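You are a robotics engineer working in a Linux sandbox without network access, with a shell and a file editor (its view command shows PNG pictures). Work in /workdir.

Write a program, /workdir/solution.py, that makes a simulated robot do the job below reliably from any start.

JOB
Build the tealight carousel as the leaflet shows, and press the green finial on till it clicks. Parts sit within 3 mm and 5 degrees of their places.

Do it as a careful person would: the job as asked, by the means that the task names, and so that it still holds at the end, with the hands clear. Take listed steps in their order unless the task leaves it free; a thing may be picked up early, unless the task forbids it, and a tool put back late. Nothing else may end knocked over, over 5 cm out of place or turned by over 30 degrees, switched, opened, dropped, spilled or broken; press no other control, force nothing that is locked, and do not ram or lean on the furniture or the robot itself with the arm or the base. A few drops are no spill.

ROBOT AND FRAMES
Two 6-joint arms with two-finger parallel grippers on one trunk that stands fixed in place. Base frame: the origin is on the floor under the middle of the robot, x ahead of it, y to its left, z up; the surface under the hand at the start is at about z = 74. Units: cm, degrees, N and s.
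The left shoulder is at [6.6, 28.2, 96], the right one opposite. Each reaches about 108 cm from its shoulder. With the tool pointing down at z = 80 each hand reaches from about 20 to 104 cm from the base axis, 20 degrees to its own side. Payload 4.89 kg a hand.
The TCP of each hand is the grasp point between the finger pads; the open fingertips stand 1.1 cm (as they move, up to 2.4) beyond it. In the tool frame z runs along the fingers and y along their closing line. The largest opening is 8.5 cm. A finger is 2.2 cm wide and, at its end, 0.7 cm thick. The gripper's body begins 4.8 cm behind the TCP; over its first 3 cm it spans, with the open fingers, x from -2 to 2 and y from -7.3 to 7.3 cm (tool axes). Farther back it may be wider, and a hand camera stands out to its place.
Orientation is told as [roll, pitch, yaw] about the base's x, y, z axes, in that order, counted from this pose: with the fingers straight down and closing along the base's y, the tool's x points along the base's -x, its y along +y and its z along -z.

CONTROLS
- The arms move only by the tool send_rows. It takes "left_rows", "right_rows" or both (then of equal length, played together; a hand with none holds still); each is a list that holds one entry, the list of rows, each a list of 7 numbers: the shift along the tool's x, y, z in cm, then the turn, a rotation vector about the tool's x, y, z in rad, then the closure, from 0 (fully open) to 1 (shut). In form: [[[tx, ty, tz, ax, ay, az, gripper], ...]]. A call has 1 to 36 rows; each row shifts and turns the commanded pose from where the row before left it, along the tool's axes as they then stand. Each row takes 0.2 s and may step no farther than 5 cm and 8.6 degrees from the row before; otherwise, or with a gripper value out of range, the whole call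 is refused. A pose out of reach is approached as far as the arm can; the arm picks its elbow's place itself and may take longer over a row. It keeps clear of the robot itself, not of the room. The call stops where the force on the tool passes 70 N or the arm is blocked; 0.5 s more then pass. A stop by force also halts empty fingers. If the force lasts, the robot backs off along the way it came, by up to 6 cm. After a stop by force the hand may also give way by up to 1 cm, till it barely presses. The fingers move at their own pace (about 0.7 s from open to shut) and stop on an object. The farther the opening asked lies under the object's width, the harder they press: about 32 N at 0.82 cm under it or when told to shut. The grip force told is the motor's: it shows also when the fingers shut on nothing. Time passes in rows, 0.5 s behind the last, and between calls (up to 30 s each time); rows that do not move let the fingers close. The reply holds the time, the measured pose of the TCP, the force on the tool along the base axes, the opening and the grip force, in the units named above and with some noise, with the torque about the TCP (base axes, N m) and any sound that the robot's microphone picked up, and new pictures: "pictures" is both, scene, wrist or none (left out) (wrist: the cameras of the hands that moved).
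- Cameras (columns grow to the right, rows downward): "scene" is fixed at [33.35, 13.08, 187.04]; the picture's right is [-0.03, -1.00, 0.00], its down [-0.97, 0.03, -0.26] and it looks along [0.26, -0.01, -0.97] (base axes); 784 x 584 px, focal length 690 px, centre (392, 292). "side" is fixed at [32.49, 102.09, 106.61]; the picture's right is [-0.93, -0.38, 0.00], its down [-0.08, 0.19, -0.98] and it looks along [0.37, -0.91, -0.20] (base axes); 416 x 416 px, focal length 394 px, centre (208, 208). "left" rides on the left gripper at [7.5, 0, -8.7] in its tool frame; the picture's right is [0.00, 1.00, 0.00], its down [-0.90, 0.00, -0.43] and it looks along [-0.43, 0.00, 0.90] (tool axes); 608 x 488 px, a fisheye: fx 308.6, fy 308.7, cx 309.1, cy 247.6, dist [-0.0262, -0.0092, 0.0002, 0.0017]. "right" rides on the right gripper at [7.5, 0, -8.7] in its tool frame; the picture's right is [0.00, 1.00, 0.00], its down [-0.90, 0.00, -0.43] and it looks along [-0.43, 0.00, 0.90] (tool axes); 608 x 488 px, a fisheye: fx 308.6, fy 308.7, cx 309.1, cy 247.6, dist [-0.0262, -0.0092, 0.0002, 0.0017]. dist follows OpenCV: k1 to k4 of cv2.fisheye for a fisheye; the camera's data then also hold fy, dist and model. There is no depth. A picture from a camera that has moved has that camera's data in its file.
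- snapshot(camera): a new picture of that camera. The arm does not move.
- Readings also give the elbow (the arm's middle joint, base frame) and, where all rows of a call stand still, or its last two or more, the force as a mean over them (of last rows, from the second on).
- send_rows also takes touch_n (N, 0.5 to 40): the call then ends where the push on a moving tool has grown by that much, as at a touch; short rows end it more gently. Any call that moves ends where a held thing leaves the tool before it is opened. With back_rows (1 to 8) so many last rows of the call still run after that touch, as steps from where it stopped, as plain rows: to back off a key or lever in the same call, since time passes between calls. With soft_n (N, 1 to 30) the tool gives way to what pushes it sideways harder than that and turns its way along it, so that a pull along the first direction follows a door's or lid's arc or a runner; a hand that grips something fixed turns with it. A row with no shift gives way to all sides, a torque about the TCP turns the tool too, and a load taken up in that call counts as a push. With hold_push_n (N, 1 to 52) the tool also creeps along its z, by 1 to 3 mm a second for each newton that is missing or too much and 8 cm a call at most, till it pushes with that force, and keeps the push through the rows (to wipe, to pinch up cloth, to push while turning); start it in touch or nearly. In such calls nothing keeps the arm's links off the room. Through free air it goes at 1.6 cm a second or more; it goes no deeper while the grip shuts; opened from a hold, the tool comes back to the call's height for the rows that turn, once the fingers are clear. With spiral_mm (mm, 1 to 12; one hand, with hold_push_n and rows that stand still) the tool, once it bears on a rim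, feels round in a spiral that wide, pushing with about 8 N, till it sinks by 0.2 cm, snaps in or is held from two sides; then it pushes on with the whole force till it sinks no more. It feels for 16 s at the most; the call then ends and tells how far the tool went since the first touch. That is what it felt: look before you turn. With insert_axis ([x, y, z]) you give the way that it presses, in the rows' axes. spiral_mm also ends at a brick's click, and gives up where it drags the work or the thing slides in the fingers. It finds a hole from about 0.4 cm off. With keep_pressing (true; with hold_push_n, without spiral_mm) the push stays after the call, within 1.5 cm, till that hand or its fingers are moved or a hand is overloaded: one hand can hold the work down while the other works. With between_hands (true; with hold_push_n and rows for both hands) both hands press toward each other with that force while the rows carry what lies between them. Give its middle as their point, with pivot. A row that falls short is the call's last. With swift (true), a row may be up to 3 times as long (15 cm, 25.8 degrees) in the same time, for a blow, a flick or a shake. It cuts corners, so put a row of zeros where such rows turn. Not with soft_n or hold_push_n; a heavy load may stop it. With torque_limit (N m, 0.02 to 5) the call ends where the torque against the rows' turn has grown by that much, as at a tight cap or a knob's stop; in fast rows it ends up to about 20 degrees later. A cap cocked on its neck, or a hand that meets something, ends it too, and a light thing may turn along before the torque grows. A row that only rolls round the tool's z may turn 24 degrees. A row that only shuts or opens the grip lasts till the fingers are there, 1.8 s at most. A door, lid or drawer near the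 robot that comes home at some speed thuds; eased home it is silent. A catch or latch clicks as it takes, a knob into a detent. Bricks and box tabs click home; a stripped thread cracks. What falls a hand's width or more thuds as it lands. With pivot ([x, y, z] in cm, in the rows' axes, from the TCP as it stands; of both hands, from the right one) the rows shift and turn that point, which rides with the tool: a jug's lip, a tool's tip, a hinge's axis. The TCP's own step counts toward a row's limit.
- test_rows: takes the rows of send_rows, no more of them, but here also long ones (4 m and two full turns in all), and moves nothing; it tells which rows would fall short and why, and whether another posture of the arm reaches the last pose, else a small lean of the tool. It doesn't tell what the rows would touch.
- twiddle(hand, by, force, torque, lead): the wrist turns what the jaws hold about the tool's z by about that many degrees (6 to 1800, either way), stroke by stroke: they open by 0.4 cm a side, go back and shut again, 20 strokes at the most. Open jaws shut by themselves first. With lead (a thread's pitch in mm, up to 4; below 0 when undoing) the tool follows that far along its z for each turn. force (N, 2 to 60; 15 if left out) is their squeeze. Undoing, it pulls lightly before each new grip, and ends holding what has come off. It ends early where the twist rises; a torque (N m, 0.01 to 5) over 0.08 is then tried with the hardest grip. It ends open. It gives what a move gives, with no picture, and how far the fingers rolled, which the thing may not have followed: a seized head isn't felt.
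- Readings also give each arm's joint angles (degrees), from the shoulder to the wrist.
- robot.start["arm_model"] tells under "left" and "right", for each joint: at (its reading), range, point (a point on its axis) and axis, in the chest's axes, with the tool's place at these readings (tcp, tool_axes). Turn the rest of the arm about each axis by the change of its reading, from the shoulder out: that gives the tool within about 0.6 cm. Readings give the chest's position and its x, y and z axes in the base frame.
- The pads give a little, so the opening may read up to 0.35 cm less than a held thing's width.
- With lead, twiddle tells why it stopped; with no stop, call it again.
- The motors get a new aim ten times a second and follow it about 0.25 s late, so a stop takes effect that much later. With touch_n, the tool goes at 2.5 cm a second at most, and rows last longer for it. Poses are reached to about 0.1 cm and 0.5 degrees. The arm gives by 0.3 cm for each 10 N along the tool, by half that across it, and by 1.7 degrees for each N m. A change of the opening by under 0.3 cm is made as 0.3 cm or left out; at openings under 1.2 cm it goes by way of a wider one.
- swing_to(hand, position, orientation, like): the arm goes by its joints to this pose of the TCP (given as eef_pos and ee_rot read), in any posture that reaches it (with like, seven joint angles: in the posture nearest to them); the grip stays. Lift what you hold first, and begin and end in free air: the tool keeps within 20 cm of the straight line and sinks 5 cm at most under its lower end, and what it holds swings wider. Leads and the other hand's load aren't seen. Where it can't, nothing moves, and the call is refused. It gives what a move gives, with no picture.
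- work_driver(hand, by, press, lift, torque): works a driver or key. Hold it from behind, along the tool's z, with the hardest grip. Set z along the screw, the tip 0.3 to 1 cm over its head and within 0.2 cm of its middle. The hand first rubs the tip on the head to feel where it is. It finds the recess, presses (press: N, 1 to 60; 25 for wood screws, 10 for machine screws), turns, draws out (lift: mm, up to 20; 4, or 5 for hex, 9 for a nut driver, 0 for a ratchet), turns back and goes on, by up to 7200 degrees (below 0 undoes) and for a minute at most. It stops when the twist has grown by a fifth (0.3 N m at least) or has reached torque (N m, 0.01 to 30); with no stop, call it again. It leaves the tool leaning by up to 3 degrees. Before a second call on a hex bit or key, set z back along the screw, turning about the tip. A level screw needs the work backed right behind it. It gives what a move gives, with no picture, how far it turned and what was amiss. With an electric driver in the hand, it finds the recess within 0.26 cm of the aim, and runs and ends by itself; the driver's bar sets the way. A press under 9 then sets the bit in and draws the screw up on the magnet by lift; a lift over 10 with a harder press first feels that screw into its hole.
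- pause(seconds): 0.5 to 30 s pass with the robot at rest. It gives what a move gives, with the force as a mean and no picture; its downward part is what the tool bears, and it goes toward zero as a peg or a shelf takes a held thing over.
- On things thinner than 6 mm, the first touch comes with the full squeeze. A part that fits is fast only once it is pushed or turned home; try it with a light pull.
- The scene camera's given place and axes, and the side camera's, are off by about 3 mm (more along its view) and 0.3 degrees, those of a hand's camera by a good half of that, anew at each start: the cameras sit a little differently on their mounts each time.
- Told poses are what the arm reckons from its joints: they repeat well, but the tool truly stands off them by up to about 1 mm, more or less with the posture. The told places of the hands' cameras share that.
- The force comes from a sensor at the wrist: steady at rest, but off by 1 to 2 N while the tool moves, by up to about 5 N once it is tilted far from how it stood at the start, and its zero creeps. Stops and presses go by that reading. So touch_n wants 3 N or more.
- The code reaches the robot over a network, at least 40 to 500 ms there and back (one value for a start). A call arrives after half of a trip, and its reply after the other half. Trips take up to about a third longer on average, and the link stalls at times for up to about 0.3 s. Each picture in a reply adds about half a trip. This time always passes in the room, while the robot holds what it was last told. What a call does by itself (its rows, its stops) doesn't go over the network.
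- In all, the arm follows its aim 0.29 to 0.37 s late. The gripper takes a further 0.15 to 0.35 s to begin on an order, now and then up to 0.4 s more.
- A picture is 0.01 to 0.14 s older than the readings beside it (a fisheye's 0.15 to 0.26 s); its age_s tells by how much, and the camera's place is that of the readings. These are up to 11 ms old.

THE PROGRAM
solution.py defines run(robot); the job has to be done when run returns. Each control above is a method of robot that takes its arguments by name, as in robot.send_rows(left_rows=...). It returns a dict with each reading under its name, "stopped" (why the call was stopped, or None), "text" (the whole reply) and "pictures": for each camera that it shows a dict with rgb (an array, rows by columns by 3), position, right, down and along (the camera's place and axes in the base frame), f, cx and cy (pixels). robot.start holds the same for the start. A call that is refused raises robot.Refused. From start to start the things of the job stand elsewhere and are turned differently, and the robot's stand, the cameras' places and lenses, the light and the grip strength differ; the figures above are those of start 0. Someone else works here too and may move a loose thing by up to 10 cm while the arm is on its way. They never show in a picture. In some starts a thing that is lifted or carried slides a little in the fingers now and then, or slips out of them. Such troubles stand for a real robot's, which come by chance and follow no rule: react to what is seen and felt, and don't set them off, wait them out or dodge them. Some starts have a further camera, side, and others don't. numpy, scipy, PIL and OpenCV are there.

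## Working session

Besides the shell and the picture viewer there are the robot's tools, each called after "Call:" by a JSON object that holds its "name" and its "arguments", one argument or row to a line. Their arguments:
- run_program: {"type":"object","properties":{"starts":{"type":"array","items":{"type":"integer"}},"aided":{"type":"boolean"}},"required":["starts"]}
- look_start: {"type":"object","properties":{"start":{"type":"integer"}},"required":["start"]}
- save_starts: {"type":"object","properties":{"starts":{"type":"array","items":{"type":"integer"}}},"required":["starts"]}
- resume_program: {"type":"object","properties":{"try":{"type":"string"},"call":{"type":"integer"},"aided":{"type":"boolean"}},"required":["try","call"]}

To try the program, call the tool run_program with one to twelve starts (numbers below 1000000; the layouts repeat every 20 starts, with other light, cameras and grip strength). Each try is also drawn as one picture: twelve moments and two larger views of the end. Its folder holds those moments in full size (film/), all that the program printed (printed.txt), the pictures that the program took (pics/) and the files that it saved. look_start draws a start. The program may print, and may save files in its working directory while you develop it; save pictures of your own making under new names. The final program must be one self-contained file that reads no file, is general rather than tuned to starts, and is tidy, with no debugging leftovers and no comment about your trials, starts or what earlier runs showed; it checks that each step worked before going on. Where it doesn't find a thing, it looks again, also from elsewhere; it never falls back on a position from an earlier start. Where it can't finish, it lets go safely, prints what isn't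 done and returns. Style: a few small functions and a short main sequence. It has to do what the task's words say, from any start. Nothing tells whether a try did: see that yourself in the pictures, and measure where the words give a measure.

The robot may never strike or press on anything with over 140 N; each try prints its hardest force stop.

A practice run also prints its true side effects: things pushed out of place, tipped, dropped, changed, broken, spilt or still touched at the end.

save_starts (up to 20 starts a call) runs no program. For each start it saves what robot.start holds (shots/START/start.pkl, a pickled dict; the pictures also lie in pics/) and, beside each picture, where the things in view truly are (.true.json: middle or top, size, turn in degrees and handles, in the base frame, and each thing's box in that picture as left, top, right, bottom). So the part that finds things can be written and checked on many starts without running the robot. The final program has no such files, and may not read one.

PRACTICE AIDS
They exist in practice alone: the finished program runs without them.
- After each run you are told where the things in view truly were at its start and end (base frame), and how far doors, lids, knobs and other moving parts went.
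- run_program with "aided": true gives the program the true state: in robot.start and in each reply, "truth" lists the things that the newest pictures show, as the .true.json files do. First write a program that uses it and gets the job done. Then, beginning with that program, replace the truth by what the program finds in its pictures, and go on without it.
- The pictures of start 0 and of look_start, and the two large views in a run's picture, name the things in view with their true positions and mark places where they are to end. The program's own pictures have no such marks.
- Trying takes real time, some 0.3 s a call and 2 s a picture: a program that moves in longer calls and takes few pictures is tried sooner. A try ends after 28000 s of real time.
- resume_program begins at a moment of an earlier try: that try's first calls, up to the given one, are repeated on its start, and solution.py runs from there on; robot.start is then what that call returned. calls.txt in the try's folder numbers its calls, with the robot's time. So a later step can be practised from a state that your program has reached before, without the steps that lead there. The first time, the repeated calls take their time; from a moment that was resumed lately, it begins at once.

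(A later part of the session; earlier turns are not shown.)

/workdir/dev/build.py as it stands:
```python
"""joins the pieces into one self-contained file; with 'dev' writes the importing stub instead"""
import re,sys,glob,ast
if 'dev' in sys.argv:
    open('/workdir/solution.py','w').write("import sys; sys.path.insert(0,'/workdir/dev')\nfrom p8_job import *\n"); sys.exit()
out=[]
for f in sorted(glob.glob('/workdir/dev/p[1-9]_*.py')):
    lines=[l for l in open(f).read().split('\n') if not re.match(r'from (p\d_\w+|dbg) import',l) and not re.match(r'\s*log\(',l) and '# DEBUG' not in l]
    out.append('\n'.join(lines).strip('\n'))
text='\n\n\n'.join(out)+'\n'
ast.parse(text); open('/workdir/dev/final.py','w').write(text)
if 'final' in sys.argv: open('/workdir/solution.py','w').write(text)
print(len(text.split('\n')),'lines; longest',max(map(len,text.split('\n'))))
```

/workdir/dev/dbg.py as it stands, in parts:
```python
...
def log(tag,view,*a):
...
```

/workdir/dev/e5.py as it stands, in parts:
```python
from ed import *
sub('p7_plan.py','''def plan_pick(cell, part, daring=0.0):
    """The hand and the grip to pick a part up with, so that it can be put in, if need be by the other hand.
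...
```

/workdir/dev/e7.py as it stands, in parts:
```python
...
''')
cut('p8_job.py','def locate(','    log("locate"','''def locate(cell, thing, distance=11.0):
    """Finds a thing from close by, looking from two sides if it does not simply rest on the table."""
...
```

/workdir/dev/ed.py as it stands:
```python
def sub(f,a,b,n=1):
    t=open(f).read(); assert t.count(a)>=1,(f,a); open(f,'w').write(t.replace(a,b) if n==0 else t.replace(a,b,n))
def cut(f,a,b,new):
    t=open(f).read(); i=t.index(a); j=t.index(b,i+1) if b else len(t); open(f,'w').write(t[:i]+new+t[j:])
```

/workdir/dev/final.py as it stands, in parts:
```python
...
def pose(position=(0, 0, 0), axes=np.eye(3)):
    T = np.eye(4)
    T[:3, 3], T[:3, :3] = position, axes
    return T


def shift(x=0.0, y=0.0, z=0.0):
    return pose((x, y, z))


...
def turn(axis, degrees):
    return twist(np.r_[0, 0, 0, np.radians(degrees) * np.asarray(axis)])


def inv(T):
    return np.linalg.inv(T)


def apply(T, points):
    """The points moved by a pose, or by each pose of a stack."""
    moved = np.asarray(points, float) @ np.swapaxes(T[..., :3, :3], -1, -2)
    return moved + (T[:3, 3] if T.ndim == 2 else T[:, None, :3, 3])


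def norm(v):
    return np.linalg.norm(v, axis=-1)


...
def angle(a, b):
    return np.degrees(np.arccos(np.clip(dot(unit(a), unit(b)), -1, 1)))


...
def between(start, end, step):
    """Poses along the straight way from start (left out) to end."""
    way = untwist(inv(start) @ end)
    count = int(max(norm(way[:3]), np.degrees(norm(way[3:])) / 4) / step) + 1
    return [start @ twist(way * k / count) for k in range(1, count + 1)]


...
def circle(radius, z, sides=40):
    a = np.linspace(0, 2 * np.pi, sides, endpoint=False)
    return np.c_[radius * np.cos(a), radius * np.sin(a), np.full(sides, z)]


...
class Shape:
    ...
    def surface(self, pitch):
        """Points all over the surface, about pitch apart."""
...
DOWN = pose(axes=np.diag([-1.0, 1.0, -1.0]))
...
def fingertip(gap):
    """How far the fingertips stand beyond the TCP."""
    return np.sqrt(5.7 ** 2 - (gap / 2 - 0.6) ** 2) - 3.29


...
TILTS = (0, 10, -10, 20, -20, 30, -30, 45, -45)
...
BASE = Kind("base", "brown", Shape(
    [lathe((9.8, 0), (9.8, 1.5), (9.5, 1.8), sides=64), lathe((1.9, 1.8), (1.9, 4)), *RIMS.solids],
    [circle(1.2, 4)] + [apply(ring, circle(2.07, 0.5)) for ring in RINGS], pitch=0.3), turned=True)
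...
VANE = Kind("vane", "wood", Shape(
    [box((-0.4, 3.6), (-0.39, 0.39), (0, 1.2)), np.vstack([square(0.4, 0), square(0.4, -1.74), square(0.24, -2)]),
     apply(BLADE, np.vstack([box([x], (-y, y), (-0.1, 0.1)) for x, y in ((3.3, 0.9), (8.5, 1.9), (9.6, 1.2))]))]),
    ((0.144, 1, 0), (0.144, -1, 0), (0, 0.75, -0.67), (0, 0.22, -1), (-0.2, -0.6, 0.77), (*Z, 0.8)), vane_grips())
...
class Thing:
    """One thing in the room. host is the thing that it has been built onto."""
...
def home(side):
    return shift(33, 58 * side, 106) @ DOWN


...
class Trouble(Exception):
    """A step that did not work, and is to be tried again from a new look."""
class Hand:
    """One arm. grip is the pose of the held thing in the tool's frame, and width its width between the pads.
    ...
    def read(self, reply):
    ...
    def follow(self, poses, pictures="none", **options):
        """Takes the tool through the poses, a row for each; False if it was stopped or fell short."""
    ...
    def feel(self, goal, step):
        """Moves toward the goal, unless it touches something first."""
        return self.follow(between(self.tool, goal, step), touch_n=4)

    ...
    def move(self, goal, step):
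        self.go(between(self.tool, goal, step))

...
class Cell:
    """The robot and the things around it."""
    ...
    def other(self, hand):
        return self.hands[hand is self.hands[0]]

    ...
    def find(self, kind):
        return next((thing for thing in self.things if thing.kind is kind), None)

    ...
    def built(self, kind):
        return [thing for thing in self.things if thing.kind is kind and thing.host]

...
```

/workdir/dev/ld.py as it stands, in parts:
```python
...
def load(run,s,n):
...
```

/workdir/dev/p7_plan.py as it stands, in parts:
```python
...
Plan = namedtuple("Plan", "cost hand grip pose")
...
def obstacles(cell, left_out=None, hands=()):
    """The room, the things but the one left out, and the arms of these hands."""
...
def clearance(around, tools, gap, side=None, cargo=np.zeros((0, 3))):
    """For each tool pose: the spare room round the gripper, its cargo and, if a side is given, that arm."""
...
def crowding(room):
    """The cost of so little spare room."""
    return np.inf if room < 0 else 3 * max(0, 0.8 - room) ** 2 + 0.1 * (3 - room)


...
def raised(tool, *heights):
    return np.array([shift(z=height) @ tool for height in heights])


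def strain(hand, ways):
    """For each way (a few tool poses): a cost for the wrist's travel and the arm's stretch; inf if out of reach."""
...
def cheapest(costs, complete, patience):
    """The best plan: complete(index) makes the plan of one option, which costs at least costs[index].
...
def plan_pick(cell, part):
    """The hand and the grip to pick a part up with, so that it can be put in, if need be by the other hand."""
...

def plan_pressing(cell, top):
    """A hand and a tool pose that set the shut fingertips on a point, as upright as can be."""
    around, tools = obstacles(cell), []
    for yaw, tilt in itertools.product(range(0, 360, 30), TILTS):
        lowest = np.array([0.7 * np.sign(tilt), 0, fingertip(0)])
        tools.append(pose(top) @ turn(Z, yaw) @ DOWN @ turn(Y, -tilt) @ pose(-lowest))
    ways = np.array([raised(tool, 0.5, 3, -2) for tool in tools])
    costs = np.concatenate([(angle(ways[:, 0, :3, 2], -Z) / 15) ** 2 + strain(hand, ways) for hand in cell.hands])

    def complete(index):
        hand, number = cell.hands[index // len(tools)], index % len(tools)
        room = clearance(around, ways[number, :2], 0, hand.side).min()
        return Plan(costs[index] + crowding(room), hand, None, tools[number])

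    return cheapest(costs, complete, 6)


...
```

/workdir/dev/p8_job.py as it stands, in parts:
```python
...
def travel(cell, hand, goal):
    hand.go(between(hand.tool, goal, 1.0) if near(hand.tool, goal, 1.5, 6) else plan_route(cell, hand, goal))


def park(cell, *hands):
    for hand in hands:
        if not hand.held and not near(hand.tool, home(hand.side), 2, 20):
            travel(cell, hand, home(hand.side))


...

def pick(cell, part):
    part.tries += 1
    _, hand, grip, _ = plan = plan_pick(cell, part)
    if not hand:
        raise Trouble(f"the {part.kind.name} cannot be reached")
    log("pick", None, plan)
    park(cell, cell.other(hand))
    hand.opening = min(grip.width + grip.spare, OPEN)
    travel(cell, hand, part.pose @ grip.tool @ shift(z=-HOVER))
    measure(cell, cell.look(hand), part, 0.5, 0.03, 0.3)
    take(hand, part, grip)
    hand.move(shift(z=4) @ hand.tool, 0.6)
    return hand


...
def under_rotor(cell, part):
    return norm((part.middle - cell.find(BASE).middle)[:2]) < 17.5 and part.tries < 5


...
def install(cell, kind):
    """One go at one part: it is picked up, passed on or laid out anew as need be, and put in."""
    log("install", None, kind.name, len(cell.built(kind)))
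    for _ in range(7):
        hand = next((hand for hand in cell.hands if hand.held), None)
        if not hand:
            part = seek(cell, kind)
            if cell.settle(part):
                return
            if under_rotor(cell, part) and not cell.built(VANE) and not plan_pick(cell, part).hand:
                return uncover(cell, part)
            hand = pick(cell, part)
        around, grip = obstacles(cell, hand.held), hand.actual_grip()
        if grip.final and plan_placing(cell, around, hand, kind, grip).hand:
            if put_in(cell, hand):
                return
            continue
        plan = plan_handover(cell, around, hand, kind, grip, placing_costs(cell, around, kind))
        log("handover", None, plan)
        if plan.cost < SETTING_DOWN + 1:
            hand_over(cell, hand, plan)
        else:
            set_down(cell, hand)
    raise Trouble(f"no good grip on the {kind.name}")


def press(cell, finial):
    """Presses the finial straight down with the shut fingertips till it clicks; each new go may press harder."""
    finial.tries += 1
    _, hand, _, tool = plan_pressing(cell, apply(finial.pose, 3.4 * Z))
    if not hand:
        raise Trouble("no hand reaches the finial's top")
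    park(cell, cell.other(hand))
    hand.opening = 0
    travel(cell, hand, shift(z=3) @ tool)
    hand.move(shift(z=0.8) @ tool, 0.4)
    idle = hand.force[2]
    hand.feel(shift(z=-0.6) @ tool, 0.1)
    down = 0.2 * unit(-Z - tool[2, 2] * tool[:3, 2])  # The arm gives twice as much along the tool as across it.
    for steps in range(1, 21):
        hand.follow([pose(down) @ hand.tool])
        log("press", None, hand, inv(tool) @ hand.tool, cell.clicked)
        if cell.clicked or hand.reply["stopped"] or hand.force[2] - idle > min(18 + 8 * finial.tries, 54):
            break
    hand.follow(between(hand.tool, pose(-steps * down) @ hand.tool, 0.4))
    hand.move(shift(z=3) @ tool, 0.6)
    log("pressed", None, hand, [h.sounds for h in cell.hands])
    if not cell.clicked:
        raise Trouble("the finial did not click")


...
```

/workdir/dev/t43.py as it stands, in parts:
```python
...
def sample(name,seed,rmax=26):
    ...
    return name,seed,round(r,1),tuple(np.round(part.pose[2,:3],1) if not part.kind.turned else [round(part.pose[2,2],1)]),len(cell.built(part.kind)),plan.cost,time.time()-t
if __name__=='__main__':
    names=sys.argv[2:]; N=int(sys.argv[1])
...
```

```bash
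cd /workdir && grep -l "cannot be reached" runs/01[358]_*/printed.txt runs/02[4-8]_*/printed.txt; cd dev && python - <<'E'
from ed import *
sub('p7_plan.py','''def plan_pressing(cell, top):
    """A hand and a tool pose that set the shut fingertips on a point, as upright as can be."""
    around, tools = obstacles(cell), []
''','''def plan_pressing(cell, part, top, way=0 * Z):
    """A hand and a tool pose, as upright as can be, that set the shut fingertips on a part and can draw it a way."""
    around, others, tools = obstacles(cell), obstacles(cell, part), []
''')
sub('p7_plan.py','''    ways = np.array([raised(tool, 0.5, 3, -2) for tool in tools])
''','''    ways = np.array([[*raised(tool, 0.5, 3, -2), *(pose(share * way + 0.3 * Z) @ tool for share in (0.3, 0.6, 1))]
                     for tool in tools])
''')
sub('p7_plan.py','''        room = clearance(around, ways[number, :2], 0, hand.side).min()
        return Plan(costs[index] + crowding(room), hand, None, tools[number])

    return cheapest(costs, complete, 6)
''','''        room = min(*clearance(around, ways[number, :2], 0, hand.side), *clearance(others, ways[number, 3:], 0, hand.side))
        return Plan(costs[index] + crowding(room), hand, None, tools[number])

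    return cheapest(costs, complete, 6)


def plans_to_drag(cell, part):
    """Ways to draw a part out to where it has more room, each with a plan for the fingertips on top of it."""
    points, ways = apply(part.pose, part.kind.shape.surface(0.3)), circle(6, 0, 16)
    points, tree = points[points[:, 2] > points[:, 2].min() + 0.35], obstacles(cell, part).tree
    room = tree.query(points + ways[:, None, None] * np.linspace(0.25, 1, 8)[:, None, None])[0].min(2)
    gain = np.minimum(room[:, -1], 4) + 0.4 * np.minimum(norm(part.middle + ways - cell.find(BASE).middle), 18)
    for way in [ways[index] for index in np.argsort(-gain) if room[index].min() > 0.3][:4]:
        for share in (-0.4, 0, 0.4):
            spot = part.middle + share * part.kind.shape.radius * part.pose[:3, 2 * part.kind.turned]
            top = points[np.argmax(points[:, 2] - 3 * norm((points - spot)[:, :2]) ** 2)]
            if (plan := plan_pressing(cell, part, top, way)).hand:
                yield way, plan
''')
sub('p8_job.py','''def pick(cell, part):
    part.tries += 1
    _, hand, grip, _ = plan = plan_pick(cell, part)
    if not hand:
        raise Trouble(f"the {part.kind.name} cannot be reached")
''','''def touch_down(cell, hand, tool):
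    """Lowers the shut fingertips onto what lies at this pose, and returns the force that was read in free air."""
    park(cell, cell.other(hand))
    hand.opening = 0
    travel(cell, hand, shift(z=3) @ tool)
    hand.move(shift(z=0.8) @ tool, 0.4)
    idle = hand.force[2]
    hand.feel(shift(z=-0.6) @ tool, 0.1)
    return idle


def drag_out(cell, part):
    """Draws a part away from what hems it in, if there is a way."""
    for way, (_, hand, _, tool) in itertools.islice(plans_to_drag(cell, part), 1):
        touch_down(cell, hand, tool)
        log("drag", None, hand, way.round(1), inv(tool) @ hand.tool)
        hand.follow(between(hand.tool, pose(way - 0.1 * Z) @ hand.tool, 0.3), touch_n=12)
        log("dragged", None, hand, (hand.tool - tool)[:3, 3].round(1))
        part.pose = pose((hand.tool - tool)[:3, 3] * (1, 1, 0)) @ part.pose
        hand.move(shift(z=3) @ hand.tool, 0.6)


def pick(cell, part):
    part.tries += 1
    _, hand, grip, _ = plan = plan_pick(cell, part)
    if not hand:
        drag_out(cell, part)
        raise Trouble(f"the {part.kind.name} could not be gripped where it lay")
''')
sub('p8_job.py','''            if under_rotor(cell, part) and not cell.built(VANE) and not plan_pick(cell, part).hand:''',
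'''            if part.tries and under_rotor(cell, part) and not cell.built(VANE) and not plan_pick(cell, part).hand:''')
sub('p8_job.py','''plan_pressing(cell, apply(finial.pose, 3.4 * Z))''','''plan_pressing(cell, finial, apply(finial.pose, 3.4 * Z))''')
sub('p8_job.py','''    park(cell, cell.other(hand))
    hand.opening = 0
    travel(cell, hand, shift(z=3) @ tool)
    hand.move(shift(z=0.8) @ tool, 0.4)
    idle = hand.force[2]
    hand.feel(shift(z=-0.6) @ tool, 0.1)
    down =''','''    idle = touch_down(cell, hand, tool)
    down =''')
E
python build.py; cat > t44.py <<'E'
from t43 import *
def job2(a):
    cell,part,r=sample(*a); out=[]
    for k in range(3):
        t=time.time(); w=next(plans_to_drag(cell,part),None)
        if w is None: out.append('no drag'); break
        part.pose=pose(w[0])@part.pose
        c=plan_pick(cell,part).cost
        out.append((w[1].hand.name,round(angle(w[1].pose[:3,2],-Z)),round(w[1].cost,1),round(c,1),round(time.time()-t)))
        if c<np.inf: break
    return a,round(r,1),out
if __name__=='__main__':
    A=[(r[0],r[1]) for f in ('t43_vane.pkl','t43.pkl') for r in pickle.load(open(f,'rb')) if r[5]>1e9]
    with mp.Pool(2) as P:
        for r in P.imap(job2,A): print(str(r).replace('np.float64',''))
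E
OMP_NUM_THREADS=1 OPENBLAS_NUM_THREADS=1 timeout 560 python t44.py
```

```text
runs/013_start16/printed.txt
1853 lines; longest 122
(('vane', 21), 20.5, [('left', 10, (2.9), (19.1), 1)])
(('vane', 66), 20.8, [('left', 20, (4.4), inf, 1), ('left', 10, (3.0), (10.5), 1)])
(('vane', 72), 18.7, [('left', 0, (2.3), (10.7), 1)])
(('vane', 91), 17.1, [('right', 10, (3.0), (4.9), 0)])
(('vane', 92), 14.5, [('left', 20, (4.4), (15.3), 3)])
(('vane', 124), 22.4, [('right', 30, (6.7), inf, 1), ('right', 45, (11.0), (12.2), 1)])
(('vane', 135), 12.8, [('left', 10, (3.0), (19.4), 1)])
(('vane', 139), 20.1, [('right', 45, (11.6), inf, 1), ('right', 45, (11.6), (13.0), 1)])
(('vane', 165), 18.8, [('right', 10, (2.6), (5.2), 1)])
(('finial', 17), 11.7, [('left', 30, (5.7), (8.2), 2)])
(('finial', 26), 13.0, [('left', 20, (5.4), (10.6), 5)])
(('finial', 46), 19.6, [('right', 20, (3.8), inf, 1), ('right', 45, (10.8), (13.8), 1)])
(('finial', 54), 11.9, [('right', 45, (10.8), (6.9), 3)])
(('spindle', 17), 16.3, [('right', 30, (6.1), (11.3), 12)])
(('mast', 12), 25.1, [('left', 0, (1.2), inf, 1), ('left', 0, (1.2), inf, 1), ('left', 0, (1.2), inf, 1)])
(('mast', 16), 14.9, [('right', 0, (1.4), (8.7), 1)])
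```

```bash
cd /workdir/dev && cat > res.py <<'E'
"""resumes with the knowledge saved at an install step"""
from p8_job import *
import p8_job as J, pickle
def restore(robot,file):
    d=pickle.load(open(file,'rb')); K={k.name:k for k in STOCK}
    cell=Cell.__new__(Cell); cell.robot=robot; cell.scene_error,cell.wall,cell.cloth=d['err'],d['wall'],d['cloth']
    cell.things=[Thing(K[k],T) for k,T,_ in d['things']]
    for t,(_,_,h) in zip(cell.things,d['things']): t.host=None if h is None else cell.things[h]
    cell.hands=[]
    for name,(cam,cal,opening,grip,width,held) in zip(SIDES,d['hands']):
        h=Hand.__new__(Hand); h.robot,h.name,h.side=robot,name,SIDES[name]
        h.held=None if held is None else cell.things[held]; h.grip,h.width,h.opening=grip,width,opening
        h.camera,h.calibrations,h.whim,h.sounds,h.glare=cam,cal,0.,'',0.; h.trail=np.array([home(h.side)]*2); h.read(robot.start); cell.hands.append(h)
    return cell
def resume(file):
    J.Cell=lambda robot: restore(robot,file)
    return J.run
E
cat > /workdir/solution.py <<'E'
import sys; sys.path.insert(0,'/workdir/dev')
from res import resume
run=resume('/workdir/runs/029_start17/ov/172.state')
E
sed -n '163,176p' ../runs/029_start17/log.txt | cut -c1-150; ls ../runs/029_start17/ov/*.state | head -20 | tr '\n' ' '
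```

```text
163 TROUBLE left t=705.5 gap 1.4 f 0.0 F [0.1, 0.0, 0.9] at [ 33.  58. 106.] right t=715.1 gap 2.81 f 0.0 F [-1.2, 0.2, 0.6] at [ 61.  15. 101.] force
164 moved [('vane', array([61. , 11.6, 75. ]))]
165 survey {}
166 measure base 0.87 (62.70 10.64 73.99) yaw 0.5 tilt 0.2 d [-0.11  0.02 -0.  ]
167 measure tealight 0.60 (67.44 6.08 75.79) yaw -32.6 tilt 1.9 d [0.02 0.04 0.  ]
168 measure tealight 0.98 (58.06 5.84 75.78) yaw -76.6 tilt 0.6 d [-0.01 -0.07  0.01]
169 measure hub 0.94 (62.76 10.69 88.73) yaw 60.9 tilt 0.2 d [0.13 0.02 0.  ]
170 measure vane 0.87 (64.52 10.76 91.32) yaw 0.8 tilt 1.6 d [-0.15  0.03 -0.01]
171 measure vane 0.91 (63.67 12.33 91.32) yaw 60.8 tilt 3.6 d [-0.08 -0.08 -0.03]
172 install vane 2 t=730.7
173 locate vane 0.80 (57.61 23.41 75.06) yaw -133.2 tilt 131.5
174 peg [0.85 0.51] -0.7
175 TROUBLE left t=738.5 gap 8.53 f 0.1 F [0.2, -0.2, 0.8] at [54. 20. 86.] right t=722.5 gap 2.81 f 0.0 F [-0.8, 0.6, 0.7] at [ 33. -58. 106.] the va
176 measure base 0.88 (62.68 10.80 73.98) yaw 0.8 tilt 0.0 d [-0.02  0.1   0.01]
../runs/029_start17/ov/004.state ../runs/029_start17/ov/018.state ../runs/029_start17/ov/032.state ../runs/029_start17/ov/046.state ../runs/029_start17/ov/057.state ../runs/029_start17/ov/073.state ../runs/029_start17/ov/085.state ../runs/029_start17/ov/099.state ../runs/029_start17/ov/112.state ../runs/029_start17/ov/132.state ../runs/029_start17/ov/152.state ../runs/029_start17/ov/172.state ../runs/029_start17/ov/182.state ../runs/029_start17/ov/202.state ../runs/029_start17/ov/222.state ../runs/029_start17/ov/242.state ../runs/029_start17/ov/254.state ../runs/029_start17/ov/265.state ../runs/029_start17/ov/277.state ../runs/029_start17/ov/290.state 
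```

Call:
{"name": "resume_program", "arguments": {
  "try": "029_start17",
  "call": 359
}}

```text
start 17: the program ran to its end; ended at 1481 s after 369 calls; force stops 0; side effects: none; picture: runs/030_start17/film.png
truly, at the start (base frame, cm): carousel base middle [62.7, 10.7, 76.0], turned -89.0 degrees; tealight middle [72.7, 39.3, 75.1], turned 110.0 degrees; tealight middle [53.5, 27.9, 75.1], turned -138.0 degrees; tealight middle [39.0, 18.7, 75.1], turned 171.0 degrees; tealight middle [63.3, 44.8, 75.1], turned -126.0 degrees; green mast middle [61.3, 32.3, 80.3], turned 87.0 degrees; brass spindle middle [48.9, 22.5, 77.5], turned 18.0 degrees; red hub middle [43.6, 6.8, 75.3], turned -61.0 degrees; wooden vane middle [43.7, -28.0, 75.1], turned -142.0 degrees; wooden vane middle [45.6, -16.3, 75.1], turned 152.0 degrees; wooden vane middle [78.2, -30.8, 75.1], turned -51.0 degrees; wooden vane middle [67.1, -41.7, 75.1], turned 170.0 degrees; wooden vane middle [74.3, -17.5, 75.1], turned -114.0 degrees; wooden vane middle [56.2, -14.1, 75.1], turned 78.0 degrees; green finial middle [45.7, -4.3, 74.9], turned -178.0 degrees; vane holder middle [62.2, -19.5, 75.4], turned -90.0 degrees
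truly, at the end (base frame, cm): carousel base middle [62.7, 10.7, 76.0], turned -89.0 degrees; tealight middle [67.5, 6.2, 76.9], turned 78.0 degrees; tealight middle [67.3, 15.4, 76.9], turned -149.0 degrees; tealight middle [58.0, 15.4, 76.9], turned 173.0 degrees; tealight middle [58.1, 5.9, 76.9], turned 157.0 degrees; green mast middle [62.7, 10.7, 81.5], turned 66.0 degrees; brass spindle middle [62.7, 10.7, 89.0], turned 4.0 degrees; red hub middle [62.8, 10.7, 90.0], turned -59.0 degrees; wooden vane middle [59.6, 5.1, 91.0], turned -119.0 degrees; wooden vane middle [56.3, 10.6, 91.0], turned -179.0 degrees; wooden vane middle [66.0, 5.1, 91.0], turned -59.0 degrees; wooden vane middle [59.5, 16.2, 91.0], turned 121.0 degrees; wooden vane middle [65.9, 16.3, 91.0], turned 61.0 degrees; wooden vane middle [69.2, 10.8, 91.0], turned 1.0 degrees; green finial middle [62.7, 10.7, 93.1], turned -74.0 degrees; pink tablet middle [31.9, -57.0, 79.0], turned -90.0 degrees
Trouble: the vane could not be gripped where it lay.
Trouble: the vane could not be gripped where it lay.
Trouble: the vane could not be gripped where it lay.
Trouble: the vane could not be gripped where it lay.
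Trouble: the vane could not be gripped where it lay.
Trouble: the vane could not be gripped where it lay.
The carousel is built, and the finial has clicked on.
```

```bash
cd /workdir && grep -E "drag|locate|TROUBLE|pick|moved|install|tumbled" runs/030_start17/log.txt | cut -c1-190 | head -70
```

```text
8 install vane 2 t=733.7
9 locate vane 0.84 (57.65 23.40 75.08) yaw -133.0 tilt 131.7
11 drag left t=752.4 gap 0.0 f 19.1 F [-1.1, 0.1, 4.3] STOP row 10 (left hand): touch   [-5.5  2.3  0. ] -0.04 0.04 -0.20 | 0.2 0.2 0.2
12 dragged left t=757.4 gap 0.0 f 19.3 F [0.3, 0.3, 0.3]  [-5.5  2.3  0.2]
13 TROUBLE left t=759.4 gap 0.0 f 19.2 F [-0.2, 0.5, -0.1] at [50. 24. 81.] right t=730.7 gap 2.81 f 0.0 F [-0.9, 0.1, 0.8] at [ 33. -58. 106.] the vane could not be gripped where it lay  
21 install vane 2 t=764.0
22 moved [('vane', array([49.1, 22.3, 75.2]))]
24 locate vane 0.81 (57.60 23.42 75.04) yaw -133.4 tilt 131.4
26 drag left t=787.9 gap 0.0 f 18.5 F [-0.2, 0.1, 0.8] STOP row 9 (left hand): touch a  [-5.5  2.3  0. ] -0.05 0.00 -0.25 | -0.1 -0.1 0.1
27 dragged left t=792.8 gap 0.0 f 18.4 F [0.1, 0.1, 0.3]  [-5.5  2.2  0.3]
28 TROUBLE left t=794.6 gap 0.0 f 18.7 F [-0.2, 0.0, 0.0] at [50. 24. 81.] right t=730.7 gap 2.81 f 0.0 F [-0.9, 0.1, 0.8] at [ 33. -58. 106.] the vane could not be gripped where it lay  
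35 install vane 2 t=800.4
36 moved [('vane', array([49. , 22.1, 75.2]))]
38 locate vane 0.81 (57.61 23.42 75.05) yaw -133.3 tilt 131.4
40 drag left t=823.8 gap 0.0 f 15.6 F [-0.4, 0.4, 1.0] STOP row 10 (left hand): touch   [-5.5  2.3  0. ] -0.03 0.00 -0.24 | -0.3 -0.0 0.2
41 dragged left t=828.7 gap 0.0 f 17.2 F [0.4, 0.3, 0.5]  [-5.5  2.4  0.2]
42 TROUBLE left t=830.5 gap 0.0 f 17.7 F [-0.5, -0.1, 0.1] at [50. 24. 81.] right t=730.7 gap 2.81 f 0.0 F [-0.9, 0.1, 0.8] at [ 33. -58. 106.] the vane could not be gripped where it lay  
49 install vane 2 t=837.6
50 moved [('vane', array([49.1, 22.4, 75.2]))]
52 locate vane 0.80 (57.63 23.38 75.08) yaw -133.2 tilt 131.5
54 drag left t=862.2 gap 0.0 f 19.1 F [-0.6, 0.4, 0.7] STOP row 9 (left hand): touch a  [-5.5  2.3  0. ] -0.05 0.05 -0.23 | 0.2 0.1 -0.3
55 dragged left t=867.1 gap 0.0 f 19.6 F [-0.3, 0.1, 0.5]  [-5.6  2.4  0.3]
56 TROUBLE left t=868.9 gap 0.0 f 19.9 F [-0.3, 0.2, 0.1] at [50. 24. 81.] right t=730.7 gap 2.81 f 0.0 F [-0.9, 0.1, 0.8] at [ 33. -58. 106.] the vane could not be gripped where it lay  
62 install vane 2 t=874.5
63 moved [('vane', array([49. , 22.4, 75.2]))]
65 locate vane 0.79 (57.64 23.38 75.08) yaw -133.2 tilt 131.5
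67 drag left t=896.9 gap 0.0 f 19.6 F [-0.5, 0.4, 1.8] STOP row 9 (left hand): touch a  [-5.5  2.3  0. ] 0.00 0.04 -0.20 | -0.0 0.1 0.0
68 dragged left t=901.8 gap 0.0 f 19.7 F [-0.2, 0.5, 0.6]  [-5.6  2.2  0.2]
69 TROUBLE left t=903.6 gap 0.0 f 19.2 F [-0.5, 0.0, -0.2] at [50. 24. 81.] right t=730.7 gap 2.81 f 0.0 F [-0.9, 0.1, 0.8] at [ 33. -58. 106.] the vane could not be gripped where it lay  
77 install vane 2 t=909.1
78 moved [('vane', array([49. , 22.1, 75.2]))]
80 locate vane 0.83 (57.67 23.45 75.13) yaw -133.1 tilt 131.7
82 drag right t=937.3 gap 0.0 f 19.3 F [-1.5, 0.5, 2.7] STOP row 10 (right hand): touch  [-5.5  2.3  0. ] -0.02 -0.03 -0.24 | -0.2 0.3 -0.2
83 dragged right t=942.2 gap 0.0 f 19.5 F [-1.6, 0.6, 1.4]  [-5.5  2.2  0. ]
84 TROUBLE left t=916.9 gap 8.48 f 0.0 F [0.0, 0.2, 0.8] at [ 33.  58. 106.] right t=944.0 gap 0.0 f 19.6 F [-1.2, 0.4, 0.9] at [50. 24. 81.] the vane could not be gripped where it lay  
92 install vane 2 t=948.9
93 moved [('vane', array([49.1, 22.2, 75.2]))]
95 locate vane 0.84 (56.99 23.94 75.23) yaw -132.5 tilt 167.5
97 pick 18.9 left w 0.8 final False tilt 18 in-part 150 at [57. 24. 75.]
102 locate vane 0.89 (47.36 -25.40 74.41) yaw -141.6 tilt 90.0
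104 pick 6.4 left w 0.2 final False tilt 38 in-part 119 at [ 47. -25.  74.]
121 install vane 3 t=1072.3
122 locate vane 0.92 (75.45 -27.14 74.52) yaw -50.7 tilt 90.1
124 pick 5.1 right w 0.2 final False tilt 30 in-part 119 at [ 75. -27.  75.]
141 install vane 4 t=1157.1
142 moved []
144 locate vane 0.92 (71.63 -42.64 74.50) yaw 170.1 tilt 90.1
146 pick 5.6 right w 0.2 final False tilt 30 in-part 119 at [ 72. -43.  75.]
163 install vane 5 t=1258.7
164 locate vane 0.85 (46.42 20.01 75.23) yaw 120.8 tilt 167.6
166 pick 11.2 left w 0.8 final False tilt 3 in-part 165 at [46. 20. 75.]
171 locate vane 0.85 (43.21 -24.67 75.05) yaw 88.5 tilt 132.0
173 pick 5.9 left w 0.8 final False tilt 27 in-part 105 at [ 43. -25.  75.]
190 install finial 0 t=1374.7
191 locate finial 0.95 (47.38 -4.17 74.90) yaw 0.8 tilt 89.7
192 pick 6.4 right w 1.78 final False tilt 0 in-part 90 at [47. -4. 75.]
```

```bash
cd /workdir/dev && python - <<'E'
from ed import *
sub('p8_job.py','''        hand.follow(between(hand.tool, pose(way - 0.1 * Z) @ hand.tool, 0.3), touch_n=12)
        log("dragged", None, hand, (hand.tool - tool)[:3, 3].round(1))
        part.pose = pose((hand.tool - tool)[:3, 3] * (1, 1, 0)) @ part.pose
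        hand.move(shift(z=3) @ hand.tool, 0.6)
''','''        hand.follow([hand.tool] * 4 + between(hand.tool, pose(way) @ hand.tool, 0.3), hold_push_n=5)
        log("dragged", None, hand, (hand.tool - tool)[:3, 3].round(1))
        hand.move(pose(way + 3 * Z) @ tool, 0.6)
''')
sub('p7_plan.py','''        room = min(*clearance(around, ways[number, :2], 0, hand.side), *clearance(others, ways[number, 3:], 0, hand.side))
        return Plan(costs[index] + crowding(room), hand, None, tools[number])
''','''        room = np.r_[clearance(around, ways[number, :2], 0, hand.side), clearance(others, ways[number, 3:], 0, hand.side)]
        return Plan(costs[index] + crowding(room.min()), hand, None, tools[number])
''')
E
python - <<'E'
import re
s=open('/workdir/dev/p7_plan.py').read()
i=s.index('def plan_pressing'); j=s.index('def plans_to_drag')
s=s[:i]+'''def plan_pressing(cell, part, top, way=0 * Z):
    """A hand and a tool pose, as upright as can be, that set the shut fingertips on a part and can draw it a way."""
    around, others, tools = obstacles(cell), obstacles(cell, part), []
    for yaw, tilt in itertools.product(range(0, 360, 30), TILTS):
        lowest = np.array([0.7 * np.sign(tilt), 0, fingertip(0)])
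        tools.append(pose(top) @ turn(Z, yaw) @ DOWN @ turn(Y, -tilt) @ pose(-lowest))
    shifts = [0.5 * Z, 3 * Z, 0.3 * way, 0.6 * way, way, way + 3 * Z, -2 * Z]
    ways = np.array([[pose(step) @ tool for step in shifts] for tool in tools])
    costs = np.concatenate([(angle(ways[:, 0, :3, 2], -Z) / 15) ** 2 + strain(hand, ways) for hand in cell.hands])

    def complete(index):
        hand, steps = cell.hands[index // len(tools)], ways[index % len(tools)]
        room = min(*clearance(around, steps[:2], 0, hand.side), *clearance(others, steps[2:-1], 0, hand.side))
        return Plan(costs[index] + crowding(room), hand, None, tools[index % len(tools)])

    return cheapest(costs, complete, 6)


'''+s[j:]
open('/workdir/dev/p7_plan.py','w').write(s)
E
cd /workdir/dev; python build.py; cat > /workdir/solution.py <<'E'
import sys; sys.path.insert(0,'/workdir/dev')
from res import resume
import p8_job as J
ORIG=J.take
def take(hand,part,grip):
    ORIG(hand,part,grip); print('taken'); raise SystemExit
J.take=take
run0=resume('/workdir/runs/029_start17/ov/172.state')
def run(robot):
    try: run0(robot)
    except SystemExit: pass
E
```

```text
1852 lines; longest 120
```

Call:
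{"name": "resume_program", "arguments": {
  "try": "029_start17",
  "call": 359
}}

```text
start 17: the program ran to its end; ended at 803 s after 33 calls; force stops 0; side effects: carousel vane is still touched; picture: runs/031_start17/film.png
truly, at the start (base frame, cm): carousel base middle [62.7, 10.7, 76.0], turned -89.0 degrees; tealight middle [72.7, 39.3, 75.1], turned 110.0 degrees; tealight middle [53.5, 27.9, 75.1], turned -138.0 degrees; tealight middle [39.0, 18.7, 75.1], turned 171.0 degrees; tealight middle [63.3, 44.8, 75.1], turned -126.0 degrees; green mast middle [61.3, 32.3, 80.3], turned 87.0 degrees; brass spindle middle [48.9, 22.5, 77.5], turned 18.0 degrees; red hub middle [43.6, 6.8, 75.3], turned -61.0 degrees; wooden vane middle [43.7, -28.0, 75.1], turned -142.0 degrees; wooden vane middle [45.6, -16.3, 75.1], turned 152.0 degrees; wooden vane middle [78.2, -30.8, 75.1], turned -51.0 degrees; wooden vane middle [67.1, -41.7, 75.1], turned 170.0 degrees; wooden vane middle [74.3, -17.5, 75.1], turned -114.0 degrees; wooden vane middle [56.2, -14.1, 75.1], turned 78.0 degrees; green finial middle [45.7, -4.3, 74.9], turned -178.0 degrees; vane holder middle [62.2, -19.5, 75.4], turned -90.0 degrees
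truly, at the end (base frame, cm): carousel base middle [62.7, 10.7, 76.0], turned -89.0 degrees; tealight middle [67.5, 6.2, 76.9], turned 78.0 degrees; tealight middle [67.3, 15.4, 76.9], turned -149.0 degrees; tealight middle [58.0, 15.4, 76.9], turned 173.0 degrees; tealight middle [58.1, 5.9, 76.9], turned 157.0 degrees; green mast middle [62.7, 10.7, 81.5], turned 66.0 degrees; brass spindle middle [62.7, 10.7, 89.0], turned 4.0 degrees; red hub middle [62.7, 10.7, 90.0], turned -59.0 degrees; wooden vane middle [43.7, -28.0, 75.1], turned -142.0 degrees; wooden vane middle [50.3, 20.9, 75.2], turned -134.0 degrees; wooden vane middle [78.2, -30.8, 75.1], turned -51.0 degrees; wooden vane middle [67.1, -41.7, 75.1], turned 170.0 degrees; wooden vane middle [65.9, 16.4, 90.9], turned 61.0 degrees; wooden vane middle [69.2, 10.9, 90.9], turned 1.0 degrees; green finial middle [45.7, -4.3, 74.9], turned -178.0 degrees; mast holder middle [61.1, 29.6, 75.3], turned -93.0 degrees
Trouble: the vane could not be gripped where it lay.
taken
```

```bash
cd /workdir && grep -E "drag|locate|TROUBLE|pick|moved|install|tumbled" runs/031_start17/log.txt | cut -c1-190 | head -70
```

```text
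8 install vane 2 t=733.6
9 locate vane 0.86 (57.68 23.40 75.08) yaw -133.1 tilt 131.6
11 drag left t=750.6 gap 0.0 f 20.0 F [-0.1, 0.1, 1.0] STOP row 8 (left hand): touch a  [-5.5  2.3  0. ] 0.01 -0.01 -0.21 | -0.0 0.4 0.0
12 dragged left t=756.2 gap 0.0 f 19.5 F [0.7, -0.4, 3.9]  [-5.5  2.1  0.2]
13 TROUBLE left t=757.9 gap 0.0 f 20.0 F [-0.4, 0.5, -0.2] at [50. 24. 80.] right t=730.7 gap 2.81 f 0.0 F [-0.9, 0.1, 0.8] at [ 33. -58. 106.] the vane could not be gripped where it lay  
21 install vane 2 t=763.2
22 moved [('holder', array([ 62.3, -19.7,  75.3])), ('vane', array([54.6, 19.9, 75.2]))]
24 locate vane 0.82 (53.46 24.35 75.05) yaw -134.9 tilt 131.6
26 pick 6.1 right w 0.8 final False tilt 27 in-part 105 at [53. 24. 75.]
```

```bash
cd /workdir/dev && cp drops.txt drops_old.txt && python - <<'E'
import numpy as np
rng=np.random.default_rng(5); D={}
def at(r0,r1,h):
    r,a=rng.uniform(r0,r1),rng.uniform(0,6.28)
    return (round(r*np.cos(a),1),round(r*np.sin(a),1),h,0)
for s in (0,1,3,4,5,7,8,9,10,12,15,18):
    D[s]=[('vane',int(rng.integers(0,3)),'at',at(7,14,24)),('vane',int(rng.integers(3,6)),'at',at(7,15,25)),('finial',0,'at',at(3,15,25))]
    if s%3==0: D[s].insert(0,('spindle',0,'at',at(6,13,16)))
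    if s%3==1: D[s].insert(0,('mast',0,'at',at(6,13,14)))
open('drops.txt','w').write('DROPS='+str(D).replace('np.float64','')+'\n')
E
cat drops.txt | cut -c1-400; cat > /workdir/solution.py <<'E'
import sys; sys.path.insert(0,'/workdir/dev')
from drop import *
E
```

```text
DROPS={0: [('spindle', 0, 'at', ((6.0), (1.9), 16, 0)), ('vane', 2, 'at', ((-12.6), (-1.2), 24, 0)), ('vane', 5, 'at', ((8.8), (3.1), 25, 0)), ('finial', 0, 'at', ((-6.4), (4.1), 25, 0))], 1: [('mast', 0, 'at', ((-8.7), (0.4), 14, 0)), ('vane', 0, 'at', ((1.1), (11.5), 24, 0)), ('vane', 5, 'at', ((10.3), (-1.7), 25, 0)), ('finial', 0, 'at', ((7.7), (-11.4), 25, 0))], 3: [('spindle', 0, 'at', ((1.7
```

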